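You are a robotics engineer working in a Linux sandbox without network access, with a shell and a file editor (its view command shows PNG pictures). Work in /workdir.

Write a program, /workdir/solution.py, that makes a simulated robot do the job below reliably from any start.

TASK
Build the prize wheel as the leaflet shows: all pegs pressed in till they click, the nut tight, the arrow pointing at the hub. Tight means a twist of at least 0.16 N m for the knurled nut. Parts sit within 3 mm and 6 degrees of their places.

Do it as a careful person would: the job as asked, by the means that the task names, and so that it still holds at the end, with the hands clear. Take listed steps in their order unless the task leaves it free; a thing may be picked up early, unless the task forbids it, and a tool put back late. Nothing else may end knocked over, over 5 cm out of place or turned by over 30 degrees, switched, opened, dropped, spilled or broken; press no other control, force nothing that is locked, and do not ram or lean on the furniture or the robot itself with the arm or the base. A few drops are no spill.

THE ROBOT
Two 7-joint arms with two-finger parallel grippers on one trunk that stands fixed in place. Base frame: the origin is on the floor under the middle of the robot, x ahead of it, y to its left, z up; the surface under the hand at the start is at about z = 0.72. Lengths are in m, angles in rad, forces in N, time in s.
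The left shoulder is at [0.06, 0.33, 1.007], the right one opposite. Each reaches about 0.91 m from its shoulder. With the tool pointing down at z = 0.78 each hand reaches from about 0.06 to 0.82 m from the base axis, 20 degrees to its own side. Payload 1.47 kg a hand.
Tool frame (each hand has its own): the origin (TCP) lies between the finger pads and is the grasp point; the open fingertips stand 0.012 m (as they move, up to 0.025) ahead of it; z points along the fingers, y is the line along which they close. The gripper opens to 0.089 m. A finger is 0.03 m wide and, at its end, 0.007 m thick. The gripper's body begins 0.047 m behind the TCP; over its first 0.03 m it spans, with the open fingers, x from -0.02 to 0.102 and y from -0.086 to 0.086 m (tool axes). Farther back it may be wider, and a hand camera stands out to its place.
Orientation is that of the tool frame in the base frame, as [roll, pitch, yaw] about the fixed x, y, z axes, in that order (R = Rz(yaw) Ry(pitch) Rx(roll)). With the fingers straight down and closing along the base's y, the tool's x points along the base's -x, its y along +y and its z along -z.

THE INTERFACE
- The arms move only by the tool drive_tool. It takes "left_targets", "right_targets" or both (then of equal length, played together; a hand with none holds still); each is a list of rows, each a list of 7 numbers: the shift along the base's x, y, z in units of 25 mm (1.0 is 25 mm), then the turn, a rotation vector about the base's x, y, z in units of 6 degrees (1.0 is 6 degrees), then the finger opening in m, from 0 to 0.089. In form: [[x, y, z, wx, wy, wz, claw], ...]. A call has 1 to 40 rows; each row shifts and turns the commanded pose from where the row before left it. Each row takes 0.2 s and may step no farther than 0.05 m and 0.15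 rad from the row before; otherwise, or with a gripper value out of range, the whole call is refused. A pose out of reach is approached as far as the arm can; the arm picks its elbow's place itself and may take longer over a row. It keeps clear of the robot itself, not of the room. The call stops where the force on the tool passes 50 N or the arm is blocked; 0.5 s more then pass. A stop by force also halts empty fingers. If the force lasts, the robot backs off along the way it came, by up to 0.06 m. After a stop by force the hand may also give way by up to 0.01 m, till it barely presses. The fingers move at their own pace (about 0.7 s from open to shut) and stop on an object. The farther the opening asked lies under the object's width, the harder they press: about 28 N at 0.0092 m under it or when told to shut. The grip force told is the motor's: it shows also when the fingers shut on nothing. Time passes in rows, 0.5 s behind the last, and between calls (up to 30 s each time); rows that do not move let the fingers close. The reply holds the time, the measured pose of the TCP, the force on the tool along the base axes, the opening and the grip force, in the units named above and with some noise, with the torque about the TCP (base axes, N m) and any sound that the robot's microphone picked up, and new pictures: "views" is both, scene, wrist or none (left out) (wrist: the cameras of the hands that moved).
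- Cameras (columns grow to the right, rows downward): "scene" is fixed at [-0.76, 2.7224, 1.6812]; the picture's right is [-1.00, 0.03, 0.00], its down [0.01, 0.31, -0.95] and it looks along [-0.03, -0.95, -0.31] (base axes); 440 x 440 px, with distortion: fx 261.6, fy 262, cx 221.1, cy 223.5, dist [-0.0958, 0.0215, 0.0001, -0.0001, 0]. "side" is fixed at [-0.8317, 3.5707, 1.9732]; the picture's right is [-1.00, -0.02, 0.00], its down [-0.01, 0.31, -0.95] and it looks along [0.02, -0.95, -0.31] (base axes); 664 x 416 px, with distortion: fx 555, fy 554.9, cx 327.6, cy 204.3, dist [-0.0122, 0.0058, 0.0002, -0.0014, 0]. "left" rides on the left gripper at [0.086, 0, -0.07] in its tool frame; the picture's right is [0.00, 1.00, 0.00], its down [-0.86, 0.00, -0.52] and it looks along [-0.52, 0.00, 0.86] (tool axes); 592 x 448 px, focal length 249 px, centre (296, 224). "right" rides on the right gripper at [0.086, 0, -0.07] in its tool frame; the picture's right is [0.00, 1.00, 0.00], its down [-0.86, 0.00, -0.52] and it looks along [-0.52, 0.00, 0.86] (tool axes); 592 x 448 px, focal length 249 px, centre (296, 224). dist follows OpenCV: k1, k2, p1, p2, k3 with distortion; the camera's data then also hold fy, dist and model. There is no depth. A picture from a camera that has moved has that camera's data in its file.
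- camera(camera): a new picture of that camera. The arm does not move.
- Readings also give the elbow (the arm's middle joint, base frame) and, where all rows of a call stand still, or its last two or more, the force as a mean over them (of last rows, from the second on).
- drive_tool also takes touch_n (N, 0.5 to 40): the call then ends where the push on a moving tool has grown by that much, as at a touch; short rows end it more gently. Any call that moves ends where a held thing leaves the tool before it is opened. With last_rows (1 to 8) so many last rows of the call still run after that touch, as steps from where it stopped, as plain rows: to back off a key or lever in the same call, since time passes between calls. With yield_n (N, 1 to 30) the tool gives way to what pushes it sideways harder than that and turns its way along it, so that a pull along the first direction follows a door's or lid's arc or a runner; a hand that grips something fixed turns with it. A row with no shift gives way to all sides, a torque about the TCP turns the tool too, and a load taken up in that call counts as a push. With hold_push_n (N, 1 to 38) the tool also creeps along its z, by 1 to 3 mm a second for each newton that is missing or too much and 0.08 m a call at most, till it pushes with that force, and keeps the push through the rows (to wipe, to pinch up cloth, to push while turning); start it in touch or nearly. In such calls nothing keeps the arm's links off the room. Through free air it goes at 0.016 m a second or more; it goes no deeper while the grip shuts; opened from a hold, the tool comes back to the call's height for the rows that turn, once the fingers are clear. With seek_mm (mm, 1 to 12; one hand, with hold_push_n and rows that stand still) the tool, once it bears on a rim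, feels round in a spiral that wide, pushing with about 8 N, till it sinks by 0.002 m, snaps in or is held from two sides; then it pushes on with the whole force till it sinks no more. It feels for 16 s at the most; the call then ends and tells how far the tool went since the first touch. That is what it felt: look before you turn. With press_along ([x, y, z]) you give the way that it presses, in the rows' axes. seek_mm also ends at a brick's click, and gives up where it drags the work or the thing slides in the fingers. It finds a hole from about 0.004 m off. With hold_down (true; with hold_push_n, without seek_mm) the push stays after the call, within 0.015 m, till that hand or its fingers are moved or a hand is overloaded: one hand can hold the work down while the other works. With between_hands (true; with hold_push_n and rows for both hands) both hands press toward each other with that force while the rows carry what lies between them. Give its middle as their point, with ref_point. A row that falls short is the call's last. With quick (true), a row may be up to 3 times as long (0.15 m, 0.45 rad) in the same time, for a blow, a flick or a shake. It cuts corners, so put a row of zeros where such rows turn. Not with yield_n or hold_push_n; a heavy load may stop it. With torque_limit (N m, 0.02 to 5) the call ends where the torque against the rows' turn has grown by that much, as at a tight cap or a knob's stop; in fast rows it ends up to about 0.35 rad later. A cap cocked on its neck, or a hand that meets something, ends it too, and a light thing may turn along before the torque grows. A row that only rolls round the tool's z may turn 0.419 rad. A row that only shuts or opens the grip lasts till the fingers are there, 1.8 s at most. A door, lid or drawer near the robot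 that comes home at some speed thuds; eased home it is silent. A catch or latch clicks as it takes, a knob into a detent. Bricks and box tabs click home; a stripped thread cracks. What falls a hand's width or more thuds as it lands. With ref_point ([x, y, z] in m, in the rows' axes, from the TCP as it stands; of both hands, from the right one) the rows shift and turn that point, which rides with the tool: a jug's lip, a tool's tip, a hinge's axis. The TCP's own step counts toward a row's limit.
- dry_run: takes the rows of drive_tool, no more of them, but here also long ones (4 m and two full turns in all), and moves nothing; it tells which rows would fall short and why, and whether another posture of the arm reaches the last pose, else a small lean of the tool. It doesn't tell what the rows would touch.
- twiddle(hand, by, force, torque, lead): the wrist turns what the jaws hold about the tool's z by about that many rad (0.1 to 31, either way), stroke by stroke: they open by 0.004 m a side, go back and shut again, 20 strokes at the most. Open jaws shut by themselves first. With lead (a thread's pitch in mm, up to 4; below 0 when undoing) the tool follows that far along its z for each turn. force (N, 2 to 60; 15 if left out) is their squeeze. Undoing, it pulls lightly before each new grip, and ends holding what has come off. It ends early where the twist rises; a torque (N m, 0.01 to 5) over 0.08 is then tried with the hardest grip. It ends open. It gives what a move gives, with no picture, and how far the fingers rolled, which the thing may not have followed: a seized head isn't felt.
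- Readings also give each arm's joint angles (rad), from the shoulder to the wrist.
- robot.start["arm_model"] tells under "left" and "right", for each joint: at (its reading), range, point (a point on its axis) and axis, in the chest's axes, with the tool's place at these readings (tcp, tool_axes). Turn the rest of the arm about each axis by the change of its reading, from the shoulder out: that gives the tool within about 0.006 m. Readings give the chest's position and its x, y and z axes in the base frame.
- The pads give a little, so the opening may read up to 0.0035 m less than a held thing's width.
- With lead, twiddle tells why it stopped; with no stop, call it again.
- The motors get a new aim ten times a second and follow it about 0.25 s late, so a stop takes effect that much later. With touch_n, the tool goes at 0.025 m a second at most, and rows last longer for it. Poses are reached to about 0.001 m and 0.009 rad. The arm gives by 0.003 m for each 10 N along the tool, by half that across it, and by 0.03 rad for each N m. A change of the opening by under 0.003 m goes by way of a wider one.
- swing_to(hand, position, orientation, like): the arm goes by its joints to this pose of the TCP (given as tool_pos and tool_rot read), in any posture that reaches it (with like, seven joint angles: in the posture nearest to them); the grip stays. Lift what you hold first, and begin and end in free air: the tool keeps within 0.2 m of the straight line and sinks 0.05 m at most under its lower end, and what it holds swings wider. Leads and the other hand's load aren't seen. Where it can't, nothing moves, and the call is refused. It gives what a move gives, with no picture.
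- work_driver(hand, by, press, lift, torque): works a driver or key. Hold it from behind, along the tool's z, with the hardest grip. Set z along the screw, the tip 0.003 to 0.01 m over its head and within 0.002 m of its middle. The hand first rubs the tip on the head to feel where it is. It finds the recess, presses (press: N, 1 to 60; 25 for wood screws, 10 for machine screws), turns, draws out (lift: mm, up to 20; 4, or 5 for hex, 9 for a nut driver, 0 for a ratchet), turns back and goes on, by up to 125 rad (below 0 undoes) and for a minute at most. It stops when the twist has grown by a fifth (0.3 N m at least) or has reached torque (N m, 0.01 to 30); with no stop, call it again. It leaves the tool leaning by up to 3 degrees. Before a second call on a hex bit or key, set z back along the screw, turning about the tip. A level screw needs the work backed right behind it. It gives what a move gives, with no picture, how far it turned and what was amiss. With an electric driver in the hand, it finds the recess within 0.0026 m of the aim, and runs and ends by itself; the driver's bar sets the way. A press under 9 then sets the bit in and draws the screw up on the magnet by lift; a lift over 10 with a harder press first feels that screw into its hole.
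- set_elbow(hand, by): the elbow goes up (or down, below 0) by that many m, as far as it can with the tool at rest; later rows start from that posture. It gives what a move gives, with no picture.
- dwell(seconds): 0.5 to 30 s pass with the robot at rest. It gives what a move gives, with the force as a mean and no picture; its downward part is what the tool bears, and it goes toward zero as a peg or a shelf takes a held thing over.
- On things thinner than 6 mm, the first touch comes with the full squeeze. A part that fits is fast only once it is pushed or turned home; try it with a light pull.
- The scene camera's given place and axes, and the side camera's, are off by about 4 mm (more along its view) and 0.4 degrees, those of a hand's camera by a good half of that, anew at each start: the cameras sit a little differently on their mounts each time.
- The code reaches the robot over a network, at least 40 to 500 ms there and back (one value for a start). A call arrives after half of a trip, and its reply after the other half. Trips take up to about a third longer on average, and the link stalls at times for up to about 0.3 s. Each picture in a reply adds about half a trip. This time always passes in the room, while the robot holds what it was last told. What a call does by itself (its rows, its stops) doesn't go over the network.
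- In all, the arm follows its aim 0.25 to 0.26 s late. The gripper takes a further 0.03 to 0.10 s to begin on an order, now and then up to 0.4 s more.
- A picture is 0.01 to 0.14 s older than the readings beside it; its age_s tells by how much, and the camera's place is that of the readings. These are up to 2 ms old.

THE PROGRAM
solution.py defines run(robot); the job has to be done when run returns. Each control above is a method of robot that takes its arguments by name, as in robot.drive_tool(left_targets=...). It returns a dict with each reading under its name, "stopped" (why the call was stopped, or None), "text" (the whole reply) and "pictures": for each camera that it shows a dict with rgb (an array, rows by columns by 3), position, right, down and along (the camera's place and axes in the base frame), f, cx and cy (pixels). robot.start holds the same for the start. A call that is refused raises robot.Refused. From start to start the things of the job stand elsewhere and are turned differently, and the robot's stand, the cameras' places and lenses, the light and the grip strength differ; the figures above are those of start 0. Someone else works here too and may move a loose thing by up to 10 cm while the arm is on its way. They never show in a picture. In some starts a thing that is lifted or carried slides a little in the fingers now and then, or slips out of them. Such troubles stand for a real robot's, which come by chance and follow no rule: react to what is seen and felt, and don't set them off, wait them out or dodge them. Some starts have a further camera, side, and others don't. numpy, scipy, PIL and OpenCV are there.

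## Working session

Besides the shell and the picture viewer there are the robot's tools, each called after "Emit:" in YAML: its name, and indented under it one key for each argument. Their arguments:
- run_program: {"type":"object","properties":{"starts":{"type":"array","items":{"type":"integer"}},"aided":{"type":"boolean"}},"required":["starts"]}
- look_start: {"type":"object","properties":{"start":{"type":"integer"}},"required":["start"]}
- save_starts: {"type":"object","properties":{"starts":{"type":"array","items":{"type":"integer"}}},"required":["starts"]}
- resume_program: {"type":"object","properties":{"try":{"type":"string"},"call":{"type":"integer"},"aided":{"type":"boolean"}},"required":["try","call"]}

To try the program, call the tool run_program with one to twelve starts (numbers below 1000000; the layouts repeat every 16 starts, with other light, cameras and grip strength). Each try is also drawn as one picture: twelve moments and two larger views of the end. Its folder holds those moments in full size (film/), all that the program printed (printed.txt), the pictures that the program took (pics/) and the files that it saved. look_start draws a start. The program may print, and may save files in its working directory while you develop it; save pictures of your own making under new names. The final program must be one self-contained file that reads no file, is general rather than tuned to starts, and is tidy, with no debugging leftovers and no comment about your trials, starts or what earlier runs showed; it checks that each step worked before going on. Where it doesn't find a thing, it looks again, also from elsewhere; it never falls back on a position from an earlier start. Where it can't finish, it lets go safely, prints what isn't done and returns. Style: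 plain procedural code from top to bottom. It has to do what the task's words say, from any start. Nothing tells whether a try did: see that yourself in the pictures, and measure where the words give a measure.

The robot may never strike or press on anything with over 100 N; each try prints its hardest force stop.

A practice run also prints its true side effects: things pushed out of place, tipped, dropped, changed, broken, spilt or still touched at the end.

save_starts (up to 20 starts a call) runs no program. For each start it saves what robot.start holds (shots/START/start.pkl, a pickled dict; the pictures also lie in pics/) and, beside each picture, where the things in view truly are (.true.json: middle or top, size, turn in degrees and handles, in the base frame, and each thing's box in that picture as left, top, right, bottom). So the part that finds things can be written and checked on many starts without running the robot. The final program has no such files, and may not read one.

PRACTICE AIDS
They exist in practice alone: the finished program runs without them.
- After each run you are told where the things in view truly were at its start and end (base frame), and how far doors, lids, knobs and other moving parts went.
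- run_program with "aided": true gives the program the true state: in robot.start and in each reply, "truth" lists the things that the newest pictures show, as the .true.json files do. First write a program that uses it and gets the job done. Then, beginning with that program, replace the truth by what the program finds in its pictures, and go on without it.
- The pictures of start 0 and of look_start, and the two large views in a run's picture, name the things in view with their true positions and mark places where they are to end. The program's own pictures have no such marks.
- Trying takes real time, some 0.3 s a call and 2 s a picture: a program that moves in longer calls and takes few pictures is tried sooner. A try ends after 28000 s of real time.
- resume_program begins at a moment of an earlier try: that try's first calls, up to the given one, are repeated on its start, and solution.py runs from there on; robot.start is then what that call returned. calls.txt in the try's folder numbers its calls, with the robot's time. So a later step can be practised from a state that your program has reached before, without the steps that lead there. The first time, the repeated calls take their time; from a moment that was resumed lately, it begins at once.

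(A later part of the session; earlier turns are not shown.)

```bash
cd /workdir && cat src/c_find.py
```

```text
# ---------------------------------------------------------------- finding the parts

CELL = 0.001
MAP_CORNER, MAP_SIZE = np.array([0.2, -0.8]), (900, 1600)
COLOURS = {"peg": 0, "arrow": 1, "bush": 2, "nut": 3, "post": 3, "wheel": 4, "base": 5}
LARGE = ("board", "base", "wheel")
PART_COUNT = {"wheel": 1, "post": 1, "arrow": 1, "bush": 1, "nut": 1, "peg": 8}


def grid(*ranges):
    return np.stack(np.meshgrid(*ranges, indexing="ij"), -1).reshape(-1, len(ranges))


def ramp(values, nought, one):
    return ((values - nought) / (one - nought)).clip(0, 1)


def beyond_faces(model, points):
    return np.min([(points @ body["planes"][:, :3].T + body["planes"][:, 3]).max(1) for body in model["solids"]], 0)


def inner_points(model, count=60):
    points = np.random.default_rng(0).uniform(model["corners"].min(0), model["corners"].max(0), (40 * count, 3))
    return points[beyond_faces(model, points) < -0.0005][:count]


def attitudes(leans, headings, rolls=(0,)):
    return [about("z", heading) @ about("y", lean) @ about("x", roll)
            for lean in leans for heading in headings for roll in rolls]


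INNER = {kind: inner_points(SHAPES[kind]) for kind in PART_COUNT}
WASHER_ATTITUDES = [np.eye(3)] + attitudes((25, 50, 85), range(0, 360, 30))
ATTITUDES = {
    "peg": [np.eye(3)] + attitudes((30, 60, 90, 110), range(0, 360, 20)),
    "bush": WASHER_ATTITUDES,
    "nut": WASHER_ATTITUDES,
    "post": attitudes((0,), (0, 30, 60)) + attitudes((45, 70, 90, 110), range(0, 360, 15)),
    "arrow": attitudes((-25, 0, 20), range(0, 360, 15), (0, 90, 180, 270)) + attitudes((-90,), range(0, 360, 30)),
}
# By kind: the z, in the part's frame, about which it can be turned over and still look much the same.
TURNED_OVER = {"peg": 0.023, "nut": 0.0, "post": 0.031, "arrow": 0.007}


def cells(points):
    index = ((points[..., :2] - MAP_CORNER) / CELL + 0.5).astype(int)
    return index[..., 0].clip(0, MAP_SIZE[0] - 1), index[..., 1].clip(0, MAP_SIZE[1] - 1)


def height_map(scene):
    """How high the table and these things reach, for each square mm."""
    heights = np.full(MAP_SIZE, job["board"]["pose"][2, 3] - 0.012, np.float32)
    for item in scene:
        for body in item["shape"]["solids"]:
            rows, columns = cells(carry(item["pose"], body["corners"]))
            window = heights[rows.min():rows.max() + 1, columns.min():columns.max() + 1]
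            covered = np.zeros(window.shape, np.uint8)
            footprint = np.c_[columns - columns.min(), rows - rows.min()].astype(np.int32)
            cv2.fillConvexPoly(covered, cv2.convexHull(footprint), 1)
            normals = body["planes"][:, :3] @ item["pose"][:3, :3].T
            offsets = body["planes"][:, 3] - normals @ item["pose"][:3, 3]
            roof = normals[:, 2] > 0.05
            spots = (np.argwhere(covered) + (rows.min(), columns.min())) * CELL + MAP_CORNER
            top = ((-offsets[roof] - spots @ normals[roof, :2].T) / normals[roof, 2]).min(1)
            window[covered > 0] = np.maximum(window[covered > 0], top)
    return heights


def colours_of(view):
    """How well each pixel's colour suits each kind of thing. The board's brown is the measure for light and cast."""
    if "colours" not in view:
        board = np.array([1.17, 1.0, 0.88]) * np.median(view["image"])
        if "board" in job:
            local = grid(np.arange(-0.16, 0.165, 0.01), np.arange(-0.37, 0.375, 0.01), [0.001])
            spots, camera = carry(job["board"]["pose"], local), camera_of(view)
            seen = in_sight(job["board"], spots, view, camera, everything())
            if seen.sum() > 30:
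                shades = sample(view["image"], project(view, camera, spots[seen])[0])
                shades = shades[np.argsort(shades.sum(1))]
                job["brown"][view["hand"]] = np.median(shades[len(shades) // 5:len(shades) * 3 // 5], 0)
            board = job["brown"].get(view["hand"], board)
        ratio = (view["image"] + 4) / (board.astype(np.float32) + 4)
        red, blue = np.log(ratio[..., 0] / ratio[..., 1]), np.log(ratio[..., 2] / ratio[..., 1])
        light, cold = np.log(ratio.mean(2)), blue - red
        view["colours"] = [
            ramp(4 * red + 1.6 * blue - light, 0.5, 0.9) * ramp(light, 0, -0.3) * ramp(np.abs(blue + 0.1), 0.45, 0.3)
            * ramp(red, 0.55, 0.42),
            ramp(red + 0.3 * light + 0.15 * blue, 0.12, 0.22) * ramp(red, 0.12, 0.2) * ramp(blue, 0.1, 0),
            np.maximum(ramp(blue, -0.3, -0.45) * ramp(red + 0.3 * blue, 0.2, 0.1), 0.7 * ramp(light, 0.6, 0.75)),
            ramp(cold, 0.04, 0.14) * ramp(cold, 0.7, 0.5),
            np.maximum(ramp(np.abs(red), 0.22, 0.35) * ramp(red - blue + 0.5, -0.1, 0.1), ramp(blue, -0.35, -0.5)),
            ramp(cold, 0.35, 0.55) * ramp(blue, 0.1, 0.25)]
    return view["colours"]


def colour_vote(kind, points, views):
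    """How well the views agree on the kind's colour at these points, and how many of them see each point."""
    total, count = np.zeros(points.shape[:-1]), np.zeros(points.shape[:-1])
    for view in views:
        pixels, local = project(view, camera_of(view), points)
        seen = sample(view["free"], pixels) * ramp(length(local), 0.6, 0.45) * (local[..., 2] > 0.02)
        total += seen * sample(colours_of(view)[COLOURS[kind]], pixels)
        count += seen
    return total / np.maximum(count, 1e-6), count


def colour_match(item, views, scene):
    """The share of the item's visible body that has its colour, and the share that is in sight."""
    points, total, count = carry(item["pose"], INNER[item["kind"]]), 0.0, 0
    for view in views:
        camera = camera_of(view)
        seen = in_sight(item, points, view, camera, scene)
        total += sample(colours_of(view)[COLOURS[item["kind"]]], project(view, camera, points[seen])[0]).sum()
        count += seen.sum()
    return total / max(count, 1), count / len(points)


def everything():
    return [job["board"], job["base"]] + job["parts"]


def parts_of(kind):
    return [item for item in job["parts"] if item["kind"] == kind]


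def loose_parts():
    return [item for item in job["parts"] if not item["fitted"]]


def fitted(*kinds):
    return [item for item in job["parts"] if item["fitted"] and item["kind"] in kinds]


def views_on(point, views):
    """The views that show this point from near enough."""
    showing = []
    for view in views:
        pixels, local = project(view, camera_of(view), point)
        if local[2] > 0.03 and length(local) < 0.52 and sample(view["inside"], pixels) > 0.5:
            showing.append(view)
    return showing


def find_base(views):
    """A rough pose of the base, from its blue plate, or None."""
    rows, columns = np.arange(0.2, 1.1, 0.004), np.arange(-0.7, 0.7, 0.004)
    spots, evidence, count = grid(rows, columns, [0.752]), 0, 0
    for view in views:
        pixels, local = project(view, camera_of(view), spots)
        seen = sample(view["free"], pixels) * (local[:, 2] > 0.02)
        colour = np.max([colours_of(view)[COLOURS[kind]] for kind in ["base"] + ["wheel"] * bool(fitted("wheel"))], 0)
        evidence, count = evidence + seen * (2 * sample(colour, pixels) - 1), count + seen
    evidence = (evidence / np.maximum(count, 1)).reshape(len(rows), -1).astype(np.float32)
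    best, found = 0.5, None
    offsets = grid(*[np.arange(-50, 51) * 0.004] * 2, [0])
    for heading in range(-30, 31, 2):
        beyond = (np.abs(offsets @ about("z", heading))[:, :2] - (0.1225, 0.1)).max(1)
        plate, border = beyond < 0, (beyond > 0) & (beyond < 0.03)
        pattern = (plate / plate.sum() - border / border.sum()).reshape(101, 101) / 2
        score = cv2.filter2D(evidence, -1, pattern.astype(np.float32), borderType=cv2.BORDER_CONSTANT)
        if score.max() > best:
            best, found = score.max(), frame(spots[score.argmax()], about("z", heading))
    return found if found is None else found @ frame((0.0225, 0, -0.02))


def ground_map(scene):
    """The heights on which a loose part can rest, the floors of the holders included."""
    ground, board = height_map([item for item in scene if item["kind"] in LARGE]), job["board"]["pose"]
    for (x, y), size in [(spot, 5) for spot in HOLDERS] + [(POST_HOLDER, 11)]:
        hollow = grid(*[np.arange(-size, size + 0.1, 0.5)] * 2, [0]) + (x, y, 0)
        ground[cells(carry(board, hollow / 1000))] = board[2, 3]
    return ground


def depth_in_ground(item, ground):
    """How far the part would have to rise to rest on the ground; below zero if it floats."""
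    corners = carry(item["pose"], item["shape"]["corners"])
    beside = corners[:, None] + np.vstack([ring(0.002, 0, count=4), np.zeros(3)])
    under = ground[cells(beside)]
    return max((under.min(1) - corners[:, 2]).max(), min((under.max(1) - corners[:, 2]).max(), 0))


def settle(item, views, scene, ground):
    """Sets a part that stands nearly upright exactly so, on what is under it."""
    if item["kind"] == "bush" and item["pose"][2, 2] < 0:
        item["pose"] = item["pose"] @ frame(rotation=about("x", 180))
    pose = item["pose"]
    if tilt(pose) < {"wheel": 1.5, "arrow": 5}.get(item["kind"], 9):
        lean = np.cross(pose[:3, 2], UP) / np.sinc(np.radians(tilt(pose)) / np.pi)
        level = dict(item, pose=nudged(pose, np.r_[0, 0, 0, lean], middle_of(item)))
        rise = depth_in_ground(level, ground)
        if abs(rise) < 0.006:
            item["pose"] = shifted(level["pose"], UP * rise)
            fit([item], [ON_ITS_FACE], views, (3, 2, 2), scene)
    level_roll(item)


def level_roll(item):
    """Rolls the frame of a round part that leans or lies until its y is level, so that its grasps are."""
    if item["kind"] in ("peg", "bush", "nut") and tilt(item["pose"]) > 1:
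        item["pose"] = item["pose"] @ frame(rotation=turn(UP * np.arctan2(item["pose"][2, 1], item["pose"][2, 0])))


def likeness(item, views, scene):
    """From 0 to 1: how well the views bear out that the part is where it is thought to be."""
    edges, amount = edge_match(item, views, scene)
    colour, sight = colour_match(item, views, scene)
    return edges * min(1, 0.4 + colour) * min(1, sight / min(1.5, 0.4 * len(views) + 0.01), amount / 15)


def fit_from(kind, pose, views, scene, ground):
    """Fits the part from this pose on. Gives a score and the part."""
    item = thing(kind, pose)
    fit([item], [ANY_WAY], views, (7, 5, 4, 3, 2), scene)
    settle(item, views, scene, ground)
    misfit = ramp(np.abs(depth_in_ground(item, ground)), 0.002, 0.006)
    return likeness(item, views, scene) * (1 - 0.35 * misfit), item


def best_of(outcomes):
    """The best of these scored parts. In doubt, a part is taken to stand level."""
    return max(outcomes, key=lambda outcome: outcome[0] + 0.04 * stands(outcome[1]), default=(0, None))


def best_fit(kind, poses, views, scene, ground):
    """The best fit from any of these poses, or from that fit turned over."""
    score, item = best_of([fit_from(kind, pose, views, scene, ground) for pose in poses])
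    if score < 0.3 or kind not in TURNED_OVER:
        return score, item
    over = item["pose"] @ frame(2 * TURNED_OVER[kind] * UP, about("x", 180))
    rival = fit_from(kind, over, views, scene, ground)
    note("rival", kind, round(score, 2), round(tilt(item["pose"])), round(rival[0], 2), round(tilt(rival[1]["pose"])))
    return best_of([(score, item), rival])


def likely_poses(kind, seed, views, ground, count):
    """The poses near the seed in which the part, resting on the ground, best fills its colour."""
    model, rotations = SHAPES[kind], np.array(ATTITUDES[kind])
    span = 0.4 * model["radius"] + 0.002
    middles = seed + grid(*[np.linspace(-span, span, 7)] * 2, [0])
    corners = np.einsum("rij,cj->rci", rotations, model["corners"][::1 + len(model["corners"]) // 40] - model["middle"])
    inner = np.einsum("rij,cj->rci", rotations, INNER[kind][:30] - model["middle"])
    middles = np.repeat(middles[None], len(rotations), 0)
    middles[..., 2] = (ground[cells(middles[:, :, None] + corners[:, None])] - corners[:, None, :, 2]).max(2)
    if kind in ("peg", "post"):
        middles = np.concatenate([middles, middles - 0.009 * UP * (rotations[:, None, 2:, 2] > 0.999)], 1)
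    score = colour_vote(kind, middles[:, :, None] + inner[:, None], views)[0].mean(2)
    order = np.argsort(-score.max(1) - 0.1 * (rotations[:, 2, 2] > 0.999))[:count]
    return [frame(middles[r, score[r].argmax()] - rotations[r] @ model["middle"], rotations[r]) for r in order]


def sector_colours(pose, views, radii):
    """The mean colour of each of the wheel's sectors, in steps of 3 degrees."""
    points = carry(pose, np.array([ring(radius, 10, count=120) for radius in radii]) / 1000)
    total, count = np.zeros((120, 3)), np.zeros((120, 1))
    for view in views:
        pixels = project(view, camera_of(view), points)[0]
        seen = sample(view["free"], pixels)[..., None]
        total, count = total + (seen * sample(view["image"], pixels)).sum(0), count + seen.sum(0)
    return total / np.maximum(count, 1e-6) + 4


def turn_wheel_to_pattern(item, views, trusted=0):
    """Turns the wheel's frame so that the red sector with the 1 lies between its first and second hole.

    The colours repeat after half a turn, so the digit is read unless they agree within the trusted number of degrees.
    """
    shades = np.log(sector_colours(item["pose"], views, (28, 34, 40, 82)))
    shades -= shades.mean(1, keepdims=True)
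    pattern = np.tile(np.repeat([[2, -1, -1], [0, 0, 0], [-2, 1.5, 0.5], [1, 0.7, -1.7]], 15, 0), (2, 1))
    spin = 3 * max(range(-30, 30), key=lambda steps: (np.roll(shades, -steps, 0) * pattern).sum()) - 1.5
    item["pose"] = item["pose"] @ frame(rotation=about("z", spin))
    if abs(spin) > trusted:
        halves = sector_colours(item["pose"], views, range(44, 72, 2))[:, 1].reshape(2, 60)
        ink = [half[3:13].mean() - min(half[2:4].mean(), half[12:14].mean()) for half in halves]
        item["pose"] = item["pose"] @ frame(rotation=about("z", 180 * (ink[0] > ink[1])))


def leaning_wheel(spot, views):
    """The leaning pose near this spot in which the wheel's face best fills its colours."""
    rotations = np.array(attitudes((12, 24, 36), range(0, 360, 30)))
    middles = spot + grid(*[np.linspace(-0.03, 0.03, 7)] * 2, (-0.01, 0, 0.01))
    rings = np.vstack([ring(0.08, 0), ring(0.1, 0)]) @ rotations.transpose(0, 2, 1)
    vote = colour_vote("wheel", middles[:, None, None] + rings, views)[0] ** 2
    score = vote[..., :24].mean(2) - vote[..., 24:].mean(2)
    middle, rotation = np.unravel_index(score.argmax(), score.shape)
    return frame(middles[middle], rotations[rotation])


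def find_wheel(views, scene):
    rows, columns = np.arange(-0.32, 0.25, 0.004), np.arange(-0.6, 0.6, 0.004)
    beyond = length(grid(*[np.arange(-30, 31) * 0.004] * 2)).reshape(61, 61)
    disc, border = (beyond > 0.02) & (beyond < 0.088), (beyond > 0.095) & (beyond < 0.12)
    pattern, outcomes = (disc / disc.sum() - border / border.sum()).astype(np.float32), []
    for height in (0.002, 0.012, 0.027, 0.042, 0.06, 0.08):
        spots = carry(job["board"]["pose"], grid(rows, columns, [height]))
        vote, count = colour_vote("wheel", spots, views)
        score = cv2.filter2D((vote ** 2 * (count > 1.2)).reshape(len(rows), -1).astype(np.float32), -1, pattern)
        spot = spots[score.argmax()]
        near = views_on(spot, views)
        for face in (frame(spot), leaning_wheel(spot, near)) if score.max() > 0.15 else ():
            item = thing("wheel", face @ frame(-0.01 * UP))
            fit([item], [(0.02, 0.02, 0.02, 0.3, 0.3, FIXED)], near, (16, 12, 9, 6, 4), scene)
            turn_wheel_to_pattern(item, near)
            fit([item], [ANY_WAY], near, (5, 4, 3, 2), scene)
            outcomes.append((edge_match(item, near, scene)[0], item))
            note("wheel try", height, score.max().round(2), round(tilt(face)), round(outcomes[-1][0], 2), round(tilt(item["pose"])))
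    score, item = best_of(outcomes)
    if score < 0.5:
        return []
    near = views_on(middle_of(item), views)
    turn_wheel_to_pattern(item, near)
    fit([item], [ANY_WAY], near, (4, 3, 2), scene)
    settle(item, near, scene, ground_map(scene))
    return [item]


def unexplained(view, kind, scene):
    """The view with the kind's colour wiped out where the small parts of the scene are."""
    colour = colours_of(view)[COLOURS[kind]].copy()
    for item in [item for item in scene if item["kind"] not in LARGE]:
        pixels, local = project(view, camera_of(view), carry(item["pose"], item["shape"]["corners"]))
        if local[:, 2].min() > 0.02:
            cv2.fillConvexPoly(colour, cv2.convexHull(pixels.round().astype(np.int32)), 0)
    return dict(view, colours={COLOURS[kind]: colour})


def seeds_for(kind, views, scene, ground):
    """Spots on the table with the kind's colour, each with a rank; a patch of about the part's size ranks highest."""
    rows, columns = np.arange(-0.24, 0.24, 0.002), np.arange(-0.62, 0.62, 0.002)
    local, views = grid(rows, columns, [0]), [unexplained(view, kind, scene) for view in views]
    spots, seeds, ranks = carry(job["board"]["pose"], local), [], []
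    spots[:, 2] = cv2.dilate(ground, np.ones((5, 5)))[cells(spots)]
    raised = spots[:, 2] > job["board"]["pose"][2, 3] + 0.0205
    odd = (local[:, 0] < -0.215) | (local[:, 0] > 0.18) | raised
    usual = 1 - 0.5 * odd * ramp(length((spots - job["lost_at"])[:, :2]), 0.08, 0.16)
    spots[:, 2] = cv2.morphologyEx(ground, cv2.MORPH_OPEN, np.ones((35, 35)))[cells(spots)]
    for heights in {"peg": [(0.006,), (0.015, 0.028)], "post": [(0.009,), (0.025, 0.05)]}.get(kind, [(0.007,)]):
        votes = [colour_vote(kind, spots + UP * height, views) for height in heights]
        vote = np.mean([share * ramp(count, 1.2, 2.2) for share, count in votes], 0).reshape(len(rows), -1)
        core = cv2.GaussianBlur(vote, (0, 0), 1.5 if kind == "peg" else 2.5)
        rank = (core - 0.9 * cv2.GaussianBlur(vote, (0, 0), 12)).ravel() * usual
        seeds.append(spots[core.ravel() > 0.4] + UP * np.mean(heights))
        ranks.append(rank[core.ravel() > 0.4].clip(0.01))
    return np.vstack(seeds), np.concatenate(ranks)


def outside_of(item, points):
    """About how far these points lie outside the part."""
    return beyond_faces(item["shape"], carry(inverse(item["pose"]), points))


def overlaps(item, scene):
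    inner = carry(item["pose"], INNER[item["kind"]])
    return any((outside_of(other, inner) < 0).mean() > 0.2 for other in scene if other["kind"] not in LARGE)


def find_parts(kind, wanted, views, scene):
    """Up to so many parts of this kind that the views show and that aren't in the scene yet."""
    if kind == "wheel":
        return find_wheel(views, scene)
    ground, found, doubtful = ground_map(scene), [], []
    seeds, ranks = seeds_for(kind, views, scene, ground)
    for item in scene:
        if item["kind"] not in LARGE:
            ranks[outside_of(item, seeds) < 0.005] = 0
    for _ in range(20 + 2 * wanted):
        if len(found) == wanted or not ranks.any():
            break
        seed = seeds[ranks.argmax()]
        ranks[length(seeds - seed) < 0.01] = 0
        near = views_on(seed, views)
        poses = likely_poses(kind, seed, near, ground, 10 if kind == "arrow" else 6)
        score, item = best_fit(kind, poses, near, scene + found, ground)
        note("seed", kind, seed.round(3), round(score, 2), middle_of(item).round(4), round(tilt(item["pose"])))
        if score > 0.62 and not overlaps(item, scene + found):
            found.append(item)
            ranks[outside_of(item, seeds) < 0.006] = 0
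        elif score > 0.48 - 0.02 * min(job["troubles"][kind], 4):
            doubtful.append((score, item))
    for _, item in sorted(doubtful, key=lambda outcome: -outcome[0]):
        if len(found) < wanted and not overlaps(item, scene + found):
            found.append(item)
    return found


def note(*words):
    pass
```

```bash
cd /workdir && cat src/a_geometry.py
```

```text
"""Builds the prize wheel: bush, wheel, nut, eight pegs, post, arrow.

The hand cameras find every part by fitting its shape to the pictures. A small planner picks the hand and the grasp, and
sets a part down in between where it has to be stood up or passed on. Lengths are in m, those of shapes in mm.
"""
from collections import Counter
from functools import cache

import cv2
import numpy as np
from numpy.linalg import inv as inverse
from scipy.optimize import linear_sum_assignment
from scipy.spatial import ConvexHull
from scipy.spatial.transform import Rotation

HANDS = ("right", "left")
SIDE = {"right": -1, "left": 1}
UP = np.array([0.0, 0.0, 1.0])
FINGERS_DOWN = np.diag([1.0, -1.0, -1.0])
LENS = np.array([0.086, 0.0, -0.07])
WIDE_OPEN = 0.089

job = {}


# ---------------------------------------------------------------- frames and shapes

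def turn(vector):
    return Rotation.from_rotvec(vector).as_matrix()


def about(axis, degrees):
    return turn(np.eye(3)["xyz".index(axis)] * np.radians(degrees))


def rotvec(rotation):
    return Rotation.from_matrix(rotation).as_rotvec()


def frame(position=(0, 0, 0), rotation=np.eye(3)):
    pose = np.eye(4)
    pose[:3, :3], pose[:3, 3] = rotation, position
    return pose


def carry(pose, points):
    return np.asarray(points) @ pose[:3, :3].T + pose[:3, 3]


def shifted(pose, shift):
    return frame(pose[:3, 3] + shift, pose[:3, :3])


def difference(pose, goal):
    return np.r_[goal[:3, 3] - pose[:3, 3], rotvec(goal[:3, :3] @ pose[:3, :3].T)]


def length(vectors):
    return np.linalg.norm(vectors, axis=-1)


def wrap(angle):
    return (angle + np.pi) % (2 * np.pi) - np.pi


def tilt(pose):
    return np.degrees(np.arccos(np.clip(pose[2, 2], -1, 1)))


def ring(radius, z, x=0, y=0, count=24):
    angle = np.arange(count) * 2 * np.pi / count
    return np.c_[x + radius * np.cos(angle), y + radius * np.sin(angle), np.full(count, z)]


def rect(x0, x1, y0, y1, z):
    return np.array([[x0, y0, z], [x1, y0, z], [x1, y1, z], [x0, y1, z]], float)


def solid(*loops):
    """The convex body round these points: its corners, planes and edges."""
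    corners = np.vstack(loops) / 1000
    hull = ConvexHull(corners)
    planes, edges = hull.equations, []
    for i, triangle in enumerate(hull.simplices):
        for k, j in enumerate(hull.neighbors[i]):
            if j > i and planes[i, :3] @ planes[j, :3] < 0.99999:
                a, b = np.delete(triangle, k)
                edges.append((corners[a], corners[b], planes[i, :3], planes[j, :3]))
    middle = (corners.min(0) + corners.max(0)) / 2
    return dict(corners=corners, planes=np.unique(planes.round(7), axis=0), edges=edges, middle=middle,
                radius=length(corners - middle).max())


def lathe(profile, x=0, y=0, count=24):
    return solid(*[ring(radius, z, x, y, count) for radius, z in profile])


def box(x0, x1, y0, y1, z0, z1):
    return solid(rect(x0, x1, y0, y1, z0), rect(x0, x1, y0, y1, z1))


def mouth(loop, facing=1):
    """The edges of a hole's mouth in a face that looks up or down."""
    return [(a / 1000, b / 1000, UP * facing, UP * facing) for a, b in zip(loop, np.roll(loop, -1, 0))]


def shape(solids, mouths=(), spacing=1.5):
    """Convex bodies with points along all edges that a camera may see."""
    rows = []
    for edges in [body["edges"] for body in solids] + list(mouths):
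        for a, b, one, other in edges:
            span = length(b - a) * 1000
            count = max(1, round(span / (spacing if span < 100 else 12)))
            sharp = not 0.75 <= one @ other <= 0.99999
            piece = (b - a) / count
            rows += [[*(a + piece * (i + 0.5)), *piece, *one, *other, sharp] for i in range(count)]
    rows = np.array(rows)
    corners = np.vstack([body["corners"] for body in solids])
    middle = (corners.min(0) + corners.max(0)) / 2
    return dict(solids=solids, points=rows[:, :3], runs=rows[:, 3:6], one=rows[:, 6:9], other=rows[:, 9:12],
                sharp=rows[:, 12] > 0, corners=corners, middle=middle, radius=length(corners - middle).max())


def fingertip(gap):
    """How far the fingertips stand ahead of the TCP at this opening."""
    return np.sqrt(0.055 ** 2 - (gap / 2 - 0.009) ** 2) - 0.03004


def finger_solids(gap):
    """Both fingers with their links, in the tool frame."""
    half, tip, solids = gap * 500, fingertip(gap) * 1000, []
    for side in (1, -1):
        def section(x, near, far, z):
            return rect(-x, x, side * near, side * far, z)
        solids.append(solid(section(15, half, half + 7, tip), section(16, half, half + 17, tip - 40)))
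        solids.append(solid(section(16, half, half + 17, tip - 40), section(17, half + 4, half + 38, tip - 56),
                            section(17, 10, half + 40, tip - 68), section(17, 10, 48, -98)))
    return solids


FINGER_EDGES = np.array([[(15.1, 52.35, 9), (15, 52.45, -3.2)], [(15, 53.3, -6.5), (15, 53.4, -26.45)],
                         [(14.2, 50.8, 11.4), (14.2, 47.3, 11.4)], [(9.1, 45.95, 12.7), (-12.25, 45.95, 12.55)],
                         [(-15.8, 45.35, 8.95), (-16.85, 45.8, -20.7)]])
HOLDERS = [(x, y) for x in (-135, -80, -25, 30) for y in (-155, -210)]
POST_HOLDER = (-120, -280)
AXLE_X, SOCKET_X, PEG_CIRCLE = -45, 77, 76
PLATE_EDGE = ((3, 0), (1.5, 0.4), (0.4, 1.5), (0, 3), (0, 17), (0.4, 18.5), (1.5, 19.6), (3, 20))
HOLES = ring(PEG_CIRCLE, 10, count=8)
SPOKES = np.stack([ring(22, 10, count=8), ring(66, 10, count=8)], 1)

SHAPES = {
    "board": shape([box(-170, 170, -380, 380, -12, 0), box(-135, -105, -295, -265, 0, 12)]
                   + [lathe([(10, 0), (10, 8)], x, y) for x, y in HOLDERS],
                   [mouth(rect(-130, -110, -290, -270, 12))] + [mouth(ring(4.35, 8, x, y)) for x, y in HOLDERS]),
    "base": shape([solid(*[rect(-145 + d, 100 - d, -100 + d, 100 - d, z) for d, z in PLATE_EDGE]),
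                   lathe([(5, 20), (5, 66)], AXLE_X), lathe([(4, 66), (4, 78), (3, 79)], AXLE_X),
                   box(SOCKET_X - 16, SOCKET_X + 16, -16, 16, 20, 34)],
                  [mouth(rect(SOCKET_X - 9.5, SOCKET_X + 9.5, -9.5, 9.5, 34))]),
    "bush": shape([lathe([(13.7, -6), (13.7, 6)], count=32)], [mouth(ring(5.6, 6)), mouth(ring(5.6, -6), -1)]),
    "nut": shape([lathe([(8.5, -3.75), (14.7, -2.5), (14.7, 7)], count=32), lathe([(8.5, -7), (8.5, -3.75)], count=32)],
                 [mouth(ring(4.3, 7)), mouth(ring(4.6, -7), -1)]),
    "wheel": shape([lathe([(90, 0), (90, 10)], count=72), lathe([(18, 10), (18, 32)], count=32)],
                   [mouth(ring(5.1, 32))] + [mouth(ring(3.65, 10, x, y, 16)) for x, y, _ in HOLES]
                   + [mouth(spoke)[:1] for spoke in SPOKES], spacing=2),
    "peg": shape([lathe([(2.7, 0), (3.4, 1), (3.4, 9)], count=16),
                  lathe([(6.2, 9), (6.2, 31), (5.4, 34.2), (3.6, 36.2), (1.1, 37.2)], count=16)]),
    "post": shape([box(-9, 9, -9, 9, 0, 62), box(-4.5, 4.5, -4.5, 4.5, 62, 74)]),
    "arrow": shape([box(-11, 11, -11, 11, 0, 14), box(11, 38, -4.8, 4.8, 0, 5),
                    solid([(x, y, z) for x, y in ((38, -13), (38, 13), (64, 0)) for z in (0, 5)])],
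                   [mouth(rect(-4.75, 4.75, -4.75, 4.75, 14)), mouth(rect(-4.75, 4.75, -4.75, 4.75, 0), -1)]),
}
SHAPES["base"].update(middle=np.array([AXLE_X / 1000, 0, 0.04]), radius=0.185)


def thing(kind, pose):
    return dict(kind=kind, shape=SHAPES[kind], pose=pose.copy(), fitted=False)


def middle_of(item):
    return carry(item["pose"], item["shape"]["middle"])


def stands(item):
    return tilt(item["pose"]) < 0.1


def top_of(item):
    return carry(item["pose"], item["shape"]["corners"])[:, 2].max()


def excerpt(item, point, radius):
    """The item with only those of its edges that lie near this point, seen from above."""
    near = length((carry(item["pose"], item["shape"]["points"]) - point)[:, :2]) < radius
    edges = {key: item["shape"][key][near] for key in ("points", "runs", "one", "other", "sharp")}
    return dict(item, shape=dict(item["shape"], **edges))
```

```bash
cd /workdir && ls runs | tail -20; grep -n "plunge\|seat\|Setback\|fitted$" runs/020_start136/log.txt | sed -n 1,140p | cut -c1-150
```

```text
017_start117
017_start118
017_start121
017_start123
017_start124
017_start126
017_start127
017_start99
018_start126
019_start1
019_start11
019_start6
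020_start113
020_start115
020_start123
020_start127
020_start128
020_start130
020_start133
020_start136
38:in seat bush []
61:plan bush left cost 1.48 to seat 0 lean 4 pitch 4
76:seat [0.5649 0.1394 0.758 ] [-0.02  0.1   0.  ]
87:plunge depth 5.7 [ 0.4 -0.4]
104:PRINT bush fitted
106:plan wheel left cost 0.14 to seat 0 lean 0 pitch 0
118:PRINT Setback: the fingers are empty
140:plan wheel left cost 0.25 to seat 0 lean 7 pitch 0
154:seat [0.5653 0.1386 0.764 ] [0. 0. 0.]
161:plunge depth 6.1 [ 0.4 -0.2]
188:PRINT wheel fitted
190:plan nut right cost 0.93 to seat 0 lean 0 pitch 0
207:seat [0.565  0.1395 0.8126] [-0.1  -0.13  0.  ]
216:plunge depth 5.0 [0.6 0.3]
282:PRINT nut fitted
284:plan peg right cost 0.16 to seat 0 lean 0 pitch 0
299:seat [0.5631 0.0627 0.765 ] [-0.37  0.03  0.34]
308:plunge depth 4.6 [-0.4  0.1]
325:PRINT peg fitted
327:plan peg right cost 0.35 to seat 0 lean 0 pitch 0
343:seat [0.6158 0.0835 0.765 ] [-0.04  0.1   0.3 ]
358:plunge depth 2.1 [-1.  -1.3]
366:seat [0.617  0.0854 0.765 ] [0.39 0.7  1.31]
387:plunge depth 4.4 [-0.5 -0.2]
406:PRINT peg fitted
408:plan peg left cost 0.46 to seat 0 lean 0 pitch 0
424:seat [0.6177 0.1923 0.765 ] [-0.27 -0.07 -0.37]
433:plunge depth 4.0 [-0.7  1. ]
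447:PRINT peg fitted
449:plan peg left cost 0.16 to seat 0 lean 0 pitch 0
465:seat [0.6397 0.1381 0.765 ] [-0.31  0.06 -0.56]
472:plunge depth 3.7 [-0.   0.1]
490:PRINT peg fitted
492:plan peg left cost 0.16 to seat 0 lean 0 pitch 0
508:seat [0.5641 0.2152 0.765 ] [ 0.25 -0.07  0.04]
517:plunge depth 2.0 [-2.   0.2]
525:seat [0.569  0.2151 0.765 ] [ 0.04 -0.18  0.15]
534:plunge depth 2.2 [-1.4  0.7]
542:seat [0.5728 0.2142 0.765 ] [ 0.18 -0.23 -0.45]
551:plunge depth 1.8 [-2.7 -0.5]
559:seat [0.5725 0.2143 0.765 ] [ 0.67 -0.1  -0.36]
566:plunge depth 1.8 [-1.6  0.3]
574:seat [0.5703 0.2146 0.765 ] [ 0.89 -0.1  -0.47]
581:plunge depth 1.6 [-2.2  0.5]
589:seat [0.5741 0.2139 0.765 ] [ 0.13 -0.33 -0.36]
600:plunge depth 1.8 [-1.4  0. ]
608:seat [0.5722 0.214  0.765 ] [ 0.26 -0.16  0.15]
617:plunge depth 2.4 [-2.3 -0.2]
625:seat [0.5707 0.2143 0.765 ] [ 0.88 -0.19 -0.42]
648:plunge depth 1.9 [-1.6 -0.5]
656:seat [0.575  0.2139 0.765 ] [ 0.09 -0.19 -0.16]
669:plunge depth 2.2 [-1.4  0.3]
671:PRINT Setback: the peg won't go home
691:in seat peg []
696:plan peg left cost 0.24 to seat 0 lean 0 pitch 0
712:seat [0.4882 0.1468 0.765 ] [-0.04  0.15  0.17]
719:plunge depth 5.0 [0.  1.3]
735:PRINT peg fitted
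737:plan peg left cost 0.16 to seat 0 lean 0 pitch 0
752:seat [0.5734 0.2138 0.765 ] [-0.22  0.16  0.02]
759:plunge depth 3.9 [-0.2 -0.5]
776:PRINT peg fitted
778:plan peg left cost 0.16 to seat 0 lean 0 pitch 0
790:PRINT Setback: the fingers are empty
805:in seat peg []
810:plan peg left cost 0.19 to seat 0 lean 0 pitch 0
826:seat [0.5153 0.197  0.765 ] [ 0.2   0.17 -0.55]
837:plunge depth 4.1 [-0.6 -0.4]
850:PRINT peg fitted
852:plan peg left cost 0.16 to seat 0 lean 0 pitch 0
869:seat [0.5067 0.0897 0.765 ] [ 0.1  -0.27  0.42]
898:plunge depth 3.7 [-0.4  0.9]
913:PRINT peg fitted
915:plan post left cost 0.14 to seat 0 lean 0 pitch 0
928:PRINT Setback: the fingers are empty
943:in seat post []
972:in seat post []
1001:plan post left cost 0.54 to seat 0 lean 0 pitch 0
1018:seat [0.6855 0.1396 0.752 ] [-0.02  0.05 -0.  ]
1027:plunge depth 2.7 [-0.5  0.4]
1035:seat [0.685  0.1389 0.752 ] [-0.05 -0.02 -0.  ]
1042:plunge depth 2.6 [-0.8 -0.5]
1063:PRINT post fitted
1089:plan arrow left cost 0.64 to seat 0 lean 0 pitch 0
1126:plunge depth 5.7 [ 0.2 -0.6]
1154:PRINT arrow fitted
1180:plan peg left cost 0.16 to seat 0 lean 0 pitch 0
```

```bash
cd /workdir && cat dev/tail.py; cat dev/ed.py
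```

```text
# ================================================================ debug tail
import pickle as _pickle, traceback as _tb, time as _time, base64 as _b64, zlib as _zlib
_D = dict(n=0, pics=0, log=None)
_KIND = {'arrow pointer': 'arrow', 'brass bush': 'bush', 'knurled nut': 'nut', 'numbered wheel': 'wheel', 'pointer post': 'post', 'wheel peg': 'peg'}
np.set_printoptions(precision=4, suppress=True, linewidth=250)


def note(*words):
    if _D["log"]:
        print(*words, file=_D["log"], flush=True)


_print = print


def print(*a, **k):
    _print(*a, **k)
    if "file" not in k:
        note("PRINT", *a)
        _D["setbacks"] = _D.get("setbacks", 0) + (": " in str(a[0]))


class _Tap:
    def __init__(self, robot):
        self.robot, self.start, self.Refused = robot, robot.start, robot.Refused
        self.rec = open("record.pkl", "wb")
        self.keep("start", {}, robot.start)

    def keep(self, name, args, reply):
        slim = dict(reply) if isinstance(reply, dict) else reply
        if isinstance(reply, dict):
            slim["pictures"] = {k: dict(p, rgb=cv2.imencode(".png", np.asarray(p["rgb"]))[1]) for k, p in (reply.get("pictures") or {}).items()}
        _pickle.dump((name, args, slim), self.rec)
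        self.rec.flush()

    def __getattr__(self, name):
        def call(**args):
            try:
                r = getattr(self.robot, name)(**args)
            except self.Refused as e:
                note("REFUSED", name, e)
                self.keep(name, args, str(e))
                raise
            _D["n"] += 1
            self.keep(name, args, r)
            h = args.get("hand") or args.get("camera") or ("left" if "left_targets" in args else "right")
            extra = {k: v for k, v in r.items() if k not in ("text", "pictures", "truth", "time_s") and not k.startswith(("left_", "right_", "chest", "left joints", "right joints")) and v}
            opts = {k: v for k, v in args.items() if not k.endswith("targets") and k not in ("views", "hand", "camera", "like", "position", "orientation")}
            note(f"  #{_D['n']} camera {h[0]} pic {_D['pics']}") if name == "camera" else note(f"  #{_D['n']} {r['time_s']:.1f} {name[:5]} {h[0]} {len(args.get(h + '_targets', []))}", opts or "", np.array(r[h + "_tool_pos"]),
                 np.degrees(r[h + "_tool_rot"]).round(1), "F", r[h + "_wrist_force"], "g", r[h + "_finger_gap"], r[h + "_finger_force"], extra or "")
            _D["pics"] += name == "camera"
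            if name == "camera" and r.get("truth") and "board" in job:
                out = []
                for t in r["truth"]:
                    k = _KIND.get(t["name"])
                    mine = [i for i in job["parts"] if i["kind"] == k]
                    if mine:
                        mid = lambda i: carry(tool_pose(h) @ job["grip"], i["shape"]["middle"]) if i is job["held"] else middle_of(i)
                        i = min(mine, key=lambda i: length(mid(i) - t["centre"]))
                        d = (mid(i) - t["centre"]) * 1000
                        if i is job["held"] or length(d) > 2.2:
                            out.append(f"{'HELD ' if i is job['held'] else ''}{k} {np.array(t['centre'])} T{t['tilt']} y{t['yaw']} err{d.round(1)}")
                if out:
                    note("      truth:", "; ".join(out))
            return r
        return call


def _state():
    s = {k: v for k, v in job.items() if k not in ("robot", "reply")}
    items = everything()
    shapes = [i.pop("shape") for i in items]
    data = _pickle.dumps(s)
    for i, sh in zip(items, shapes):
        i["shape"] = sh
    return data


_advance = advance
MAX_SETBACKS, MAX_TIME = 9, 1400


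class _Stop(Exception):
    pass


def advance(kind):
    if _D.get("setbacks", 0) > MAX_SETBACKS or job["reply"]["time_s"] > MAX_TIME:
        raise _Stop()
    note("=====", kind, "call", _D["n"], "cpu", round(_time.process_time()))
    open(f"state{_D['n']}.pkl", "wb").write(_state())
    return _advance(kind)


_run = run


def run(robot):
    _D["log"] = open("log.txt", "w")
    if RESUME:
        def _restore():
            job.update(_pickle.loads(_zlib.decompress(_b64.b64decode(RESUME[1]))))
            job["troubles"] = Counter(job["troubles"])
            for i in everything():
                i["shape"] = SHAPES[i["kind"]]
        _D["n"] = RESUME[0]
        globals().update(locate_board=_restore, first_survey=lambda: None)
    try:
        _run(_Tap(robot))
    except _Stop:
        print("debug stop")
    except Exception:
        note(_tb.format_exc())
        print(_tb.format_exc()[-400:])
def edit(p,*pairs):
    p='/workdir/src/'+p if '/' not in p else p
    s=open(p).read()
    for a,b in pairs:
        assert a in s,(p,a)
        s=s.replace(a,b)
    open(p,'w').write(s)
def redef(p,name,text):
    """replace top-level def"""
    import ast
    p='/workdir/src/'+p; s=open(p).read(); L=s.split('\n')
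    n=next(n for n in ast.parse(s).body if getattr(n,'name','')==name)
    a=min([n.lineno]+[d.lineno for d in n.decorator_list])-1
    if text: L[a:n.end_lineno]=text.strip('\n').split('\n')
    else: del L[a:n.end_lineno+2]
    open(p,'w').write('\n'.join(L))
```

```bash
cd /workdir && sed -n 503,580p runs/020_start136/log.txt | cut -c1-190
```

```text
      truth: HELD peg [0.562 0.214 0.806] T0 y-2.0 err[ 0.4  0.4 -0.1]
in hand peg 0.77 [-0.21 -0.01 -0.09 -0.01 -0.09 -0.  ]
in hand peg 0.54 [ 4.24  0.02  0.89 -0.04 12.02  0.06]
wheel 0.57 414 [0.5635 0.1392 0.764 ] -90.4
base 0.43 192 [0.6085 0.1394 0.732 ] 0.3
seat [0.5641 0.2152 0.765 ] [ 0.25 -0.07  0.04]
  #261 395.2 drive l 1  [0.5648 0.2159 0.8191] [-180.    -0.2   44.5] F [0.0, -0.1, -1.1] g 0.0128 28.1 
miss [-0.98 -1.29 -4.75] [-0.1  0.1 -0.4]
  #262 396.0 drive l 1  [0.5645 0.2149 0.8144] [179.8   0.2  44. ] F [0.2, -0.9, 0.0] g 0.0128 27.7 
miss [-0.58 -0.02 -0.04] [ 0.3 -0.1  0.1]
  #263 396.9 drive l 1  [0.5635 0.2147 0.8146] [-180.    -0.2   44. ] F [0.2, 0.1, 0.7] g 0.0128 28.3 
miss [ 0.37 -0.09 -0.25] [-0.1 -0.   0.1]
  #264 398.1 drive l 3  [0.5634 0.215  0.8144] [-180.    -0.2   44. ] F [0.3, -0.1, 0.1] g 0.0128 27.7 
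  #265 399.0 drive l 1  [0.5659 0.2145 0.8106] [179.8  -0.4  44. ] F [-2.0, 0.2, 6.6] g 0.0128 28.2 
plunge depth 2.0 [-2.   0.2]
  #266 400.0 drive l 1  [0.5636 0.214  0.8249] [-179.9   -0.2   44. ] F [0.0, 0.0, 0.1] g 0.0128 27.9 
  #267 camera l pic 33
      truth: peg [0.614 0.082 0.784] T1 y-139.0 err[ 2.8  3.  -0.4]; peg [0.62  0.189 0.784] T1 y172.0 err[-2.4  3.5 -0.4]; HELD peg [0.564 0.214 0.805] T1 y-3.0 err[ 0.   0.5 -0. ]; peg [0.
in hand peg 0.72 [-0.11  0.02  0.01  0.   -0.16 -0.  ]
in hand peg 0.79 [-0.44 -0.01 -0.27  0.03 -1.6   0.  ]
wheel 0.56 409 [0.5638 0.1393 0.764 ] -93.9
base 0.44 192 [0.6088 0.1397 0.732 ] 0.5
seat [0.569  0.2151 0.765 ] [ 0.04 -0.18  0.15]
  #268 401.2 drive l 1  [0.569  0.2152 0.8178] [179.6   0.1  40.7] F [0.3, -0.2, 0.3] g 0.0128 27.7 
miss [-0.41 -0.33 -3.32] [ 0.4 -0.  -0. ]
  #269 402.0 drive l 1  [0.5688 0.2154 0.8146] [-180.    -0.3   40.8] F [0.2, 0.7, 0.2] g 0.0128 27.5 
miss [-0.2  -0.88 -0.13] [-0.1 -0.1 -0.1]
  #270 402.9 drive l 1  [0.5684 0.2145 0.8146] [179.9  -0.3  40.8] F [0.6, -0.1, 0.8] g 0.0128 27.9 
miss [ 0.14  0.08 -0.13] [-0.   0.  -0.1]
  #271 404.2 drive l 3  [0.5684 0.2145 0.8146] [179.9  -0.3  40.8] F [0.7, -0.2, 0.3] g 0.0128 27.9 
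  #272 405.0 drive l 1  [0.57   0.2139 0.8105] [179.8  -0.4  40.8] F [-0.2, 0.1, 4.6] g 0.0128 27.5 
plunge depth 2.2 [-1.4  0.7]
  #273 405.9 drive l 1  [0.5687 0.2137 0.8264] [180.   -0.3  40.7] F [-0.6, 0.4, -0.6] g 0.0128 27.6 
  #274 camera l pic 34
      truth: peg [0.611 0.079 0.784] T1 y-143.0 err[ 2.8  3.  -0.4]; peg [0.623 0.186 0.784] T1 y169.0 err[-1.9  3.3 -0.4]; HELD peg [0.569 0.214 0.807] T1 y-7.0 err[ 0.2  0.1 -0.5]; peg [0.
in hand peg 0.7 [-0.08 -0.02  0.03  0.01 -0.16 -0.  ]
in hand peg 0.78 [-0.45 -0.04 -0.25  0.04 -1.66  0.  ]
wheel 0.56 406 [0.5634 0.1388 0.764 ] -97.2
base 0.46 205 [0.6084 0.1392 0.732 ] 0.5
seat [0.5728 0.2142 0.765 ] [ 0.18 -0.23 -0.45]
  #275 407.1 drive l 1  [0.5732 0.2127 0.8168] [179.9  -0.3  37.6] F [0.0, 0.7, 0.1] g 0.0128 28.0 
miss [-0.58  0.34 -2.9 ] [ 0.1 -0.1 -0.2]
  #276 408.0 drive l 1  [0.5719 0.2133 0.8142] [179.9  -0.3  37.6] F [0.0, 0.5, -0.8] g 0.0128 27.2 
miss [ 0.72 -0.26 -0.3 ] [ 0.1 -0.1 -0.2]
  #277 408.8 drive l 1  [0.5727 0.2129 0.814 ] [179.7  -0.5  37.3] F [0.3, 0.6, 0.2] g 0.0128 28.4 
miss [-0.3   0.18 -0.1 ] [0.1 0.2 0.1]
  #278 410.1 drive l 3  [0.5729 0.2129 0.8141] [179.7  -0.5  37.3] F [0.6, -0.8, 0.1] g 0.0128 27.5 
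  #279 410.9 drive l 1  [0.5752 0.2135 0.8103] [179.3  -0.8  37.4] F [0.1, 0.2, 7.3] g 0.0128 28.0 
plunge depth 1.8 [-2.7 -0.5]
  #280 411.8 drive l 1  [0.5731 0.2141 0.824 ] [179.7  -0.5  37.3] F [-0.2, 0.1, -0.1] g 0.0128 27.3 
  #281 camera l pic 35
      truth: HELD peg [0.573 0.214 0.805] T1 y-10.0 err[ 0.7  0.4 -1. ]
in hand peg 0.72 [-0.02  0.02  0.02 -0.   -0.06 -0.  ]
in hand peg 0.72 [-0.18  0.02 -0.04 -0.01 -0.54 -0.  ]
wheel 0.55 400 [0.564  0.1388 0.764 ] -96.4
base 0.46 207 [0.609  0.1393 0.732 ] 0.6
seat [0.5725 0.2143 0.765 ] [ 0.67 -0.1  -0.36]
  #282 413.0 drive l 1  [0.5731 0.214  0.8186] [-180.    -0.3   38.1] F [-0.3, 0.2, -1.0] g 0.0128 28.1 
miss [ 0.04  0.33 -4.59] [ 0.1 -0.2  0.1]
  #283 413.8 drive l 1  [0.5733 0.2141 0.8147] [-180.    -0.3   38.1] F [0.0, 0.5, 0.2] g 0.0128 27.5 
miss [-0.16  0.23 -0.69] [ 0.1 -0.2  0.1]
  #284 415.1 drive l 3  [0.5733 0.2141 0.8147] [-180.    -0.3   38.1] F [-0.5, 0.5, 0.1] g 0.0128 27.8 
  #285 416.1 drive l 1  [0.5746 0.214  0.8104] [179.4  -0.7  38.1] F [-0.5, 0.2, 7.4] g 0.0128 27.9 
plunge depth 1.8 [-1.6  0.3]
  #286 416.9 drive l 1  [0.572  0.2146 0.8235] [179.8  -0.4  38.1] F [-0.4, 0.1, 0.1] g 0.0128 27.7 
  #287 camera l pic 36
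      truth: HELD peg [0.573 0.215 0.804] T1 y-9.0 err[-0.5 -0.1 -0.5]
in hand peg 0.73 [-0.07  0.01  0.   -0.   -0.1  -0.  ]
in hand peg 0.76 [-0.25  0.03 -0.23 -0.04 -1.07 -0.01]
wheel 0.54 393 [0.5634 0.1389 0.764 ] -95.2
base 0.46 206 [0.6084 0.1394 0.732 ] 0.6
seat [0.5703 0.2146 0.765 ] [ 0.89 -0.1  -0.47]
  #288 418.1 drive l 1  [0.5703 0.2141 0.8169] [-180.    -0.9   39.5] F [0.4, -0.1, 0.5] g 0.0128 27.9 
miss [-0.39 -0.3  -3.  ] [-0.3  0.2 -0.1]
  #289 419.0 drive l 1  [0.5703 0.2138 0.8139] [-180.    -0.8   39.5] F [-0.4, -1.6, 0.6] g 0.0128 27.7 
miss [-0.33  0.05 -0.  ] [-0.2  0.1 -0.1]
  #290 420.2 drive l 3  [0.5704 0.2137 0.8142] [-180.    -0.9   39.5] F [-0.3, -0.6, -0.3] g 0.0128 28.6 
  #291 421.1 drive l 1  [0.5722 0.2135 0.8105] [179.8  -1.   39.5] F [-0.9, 0.4, 6.2] g 0.0128 27.5 
```

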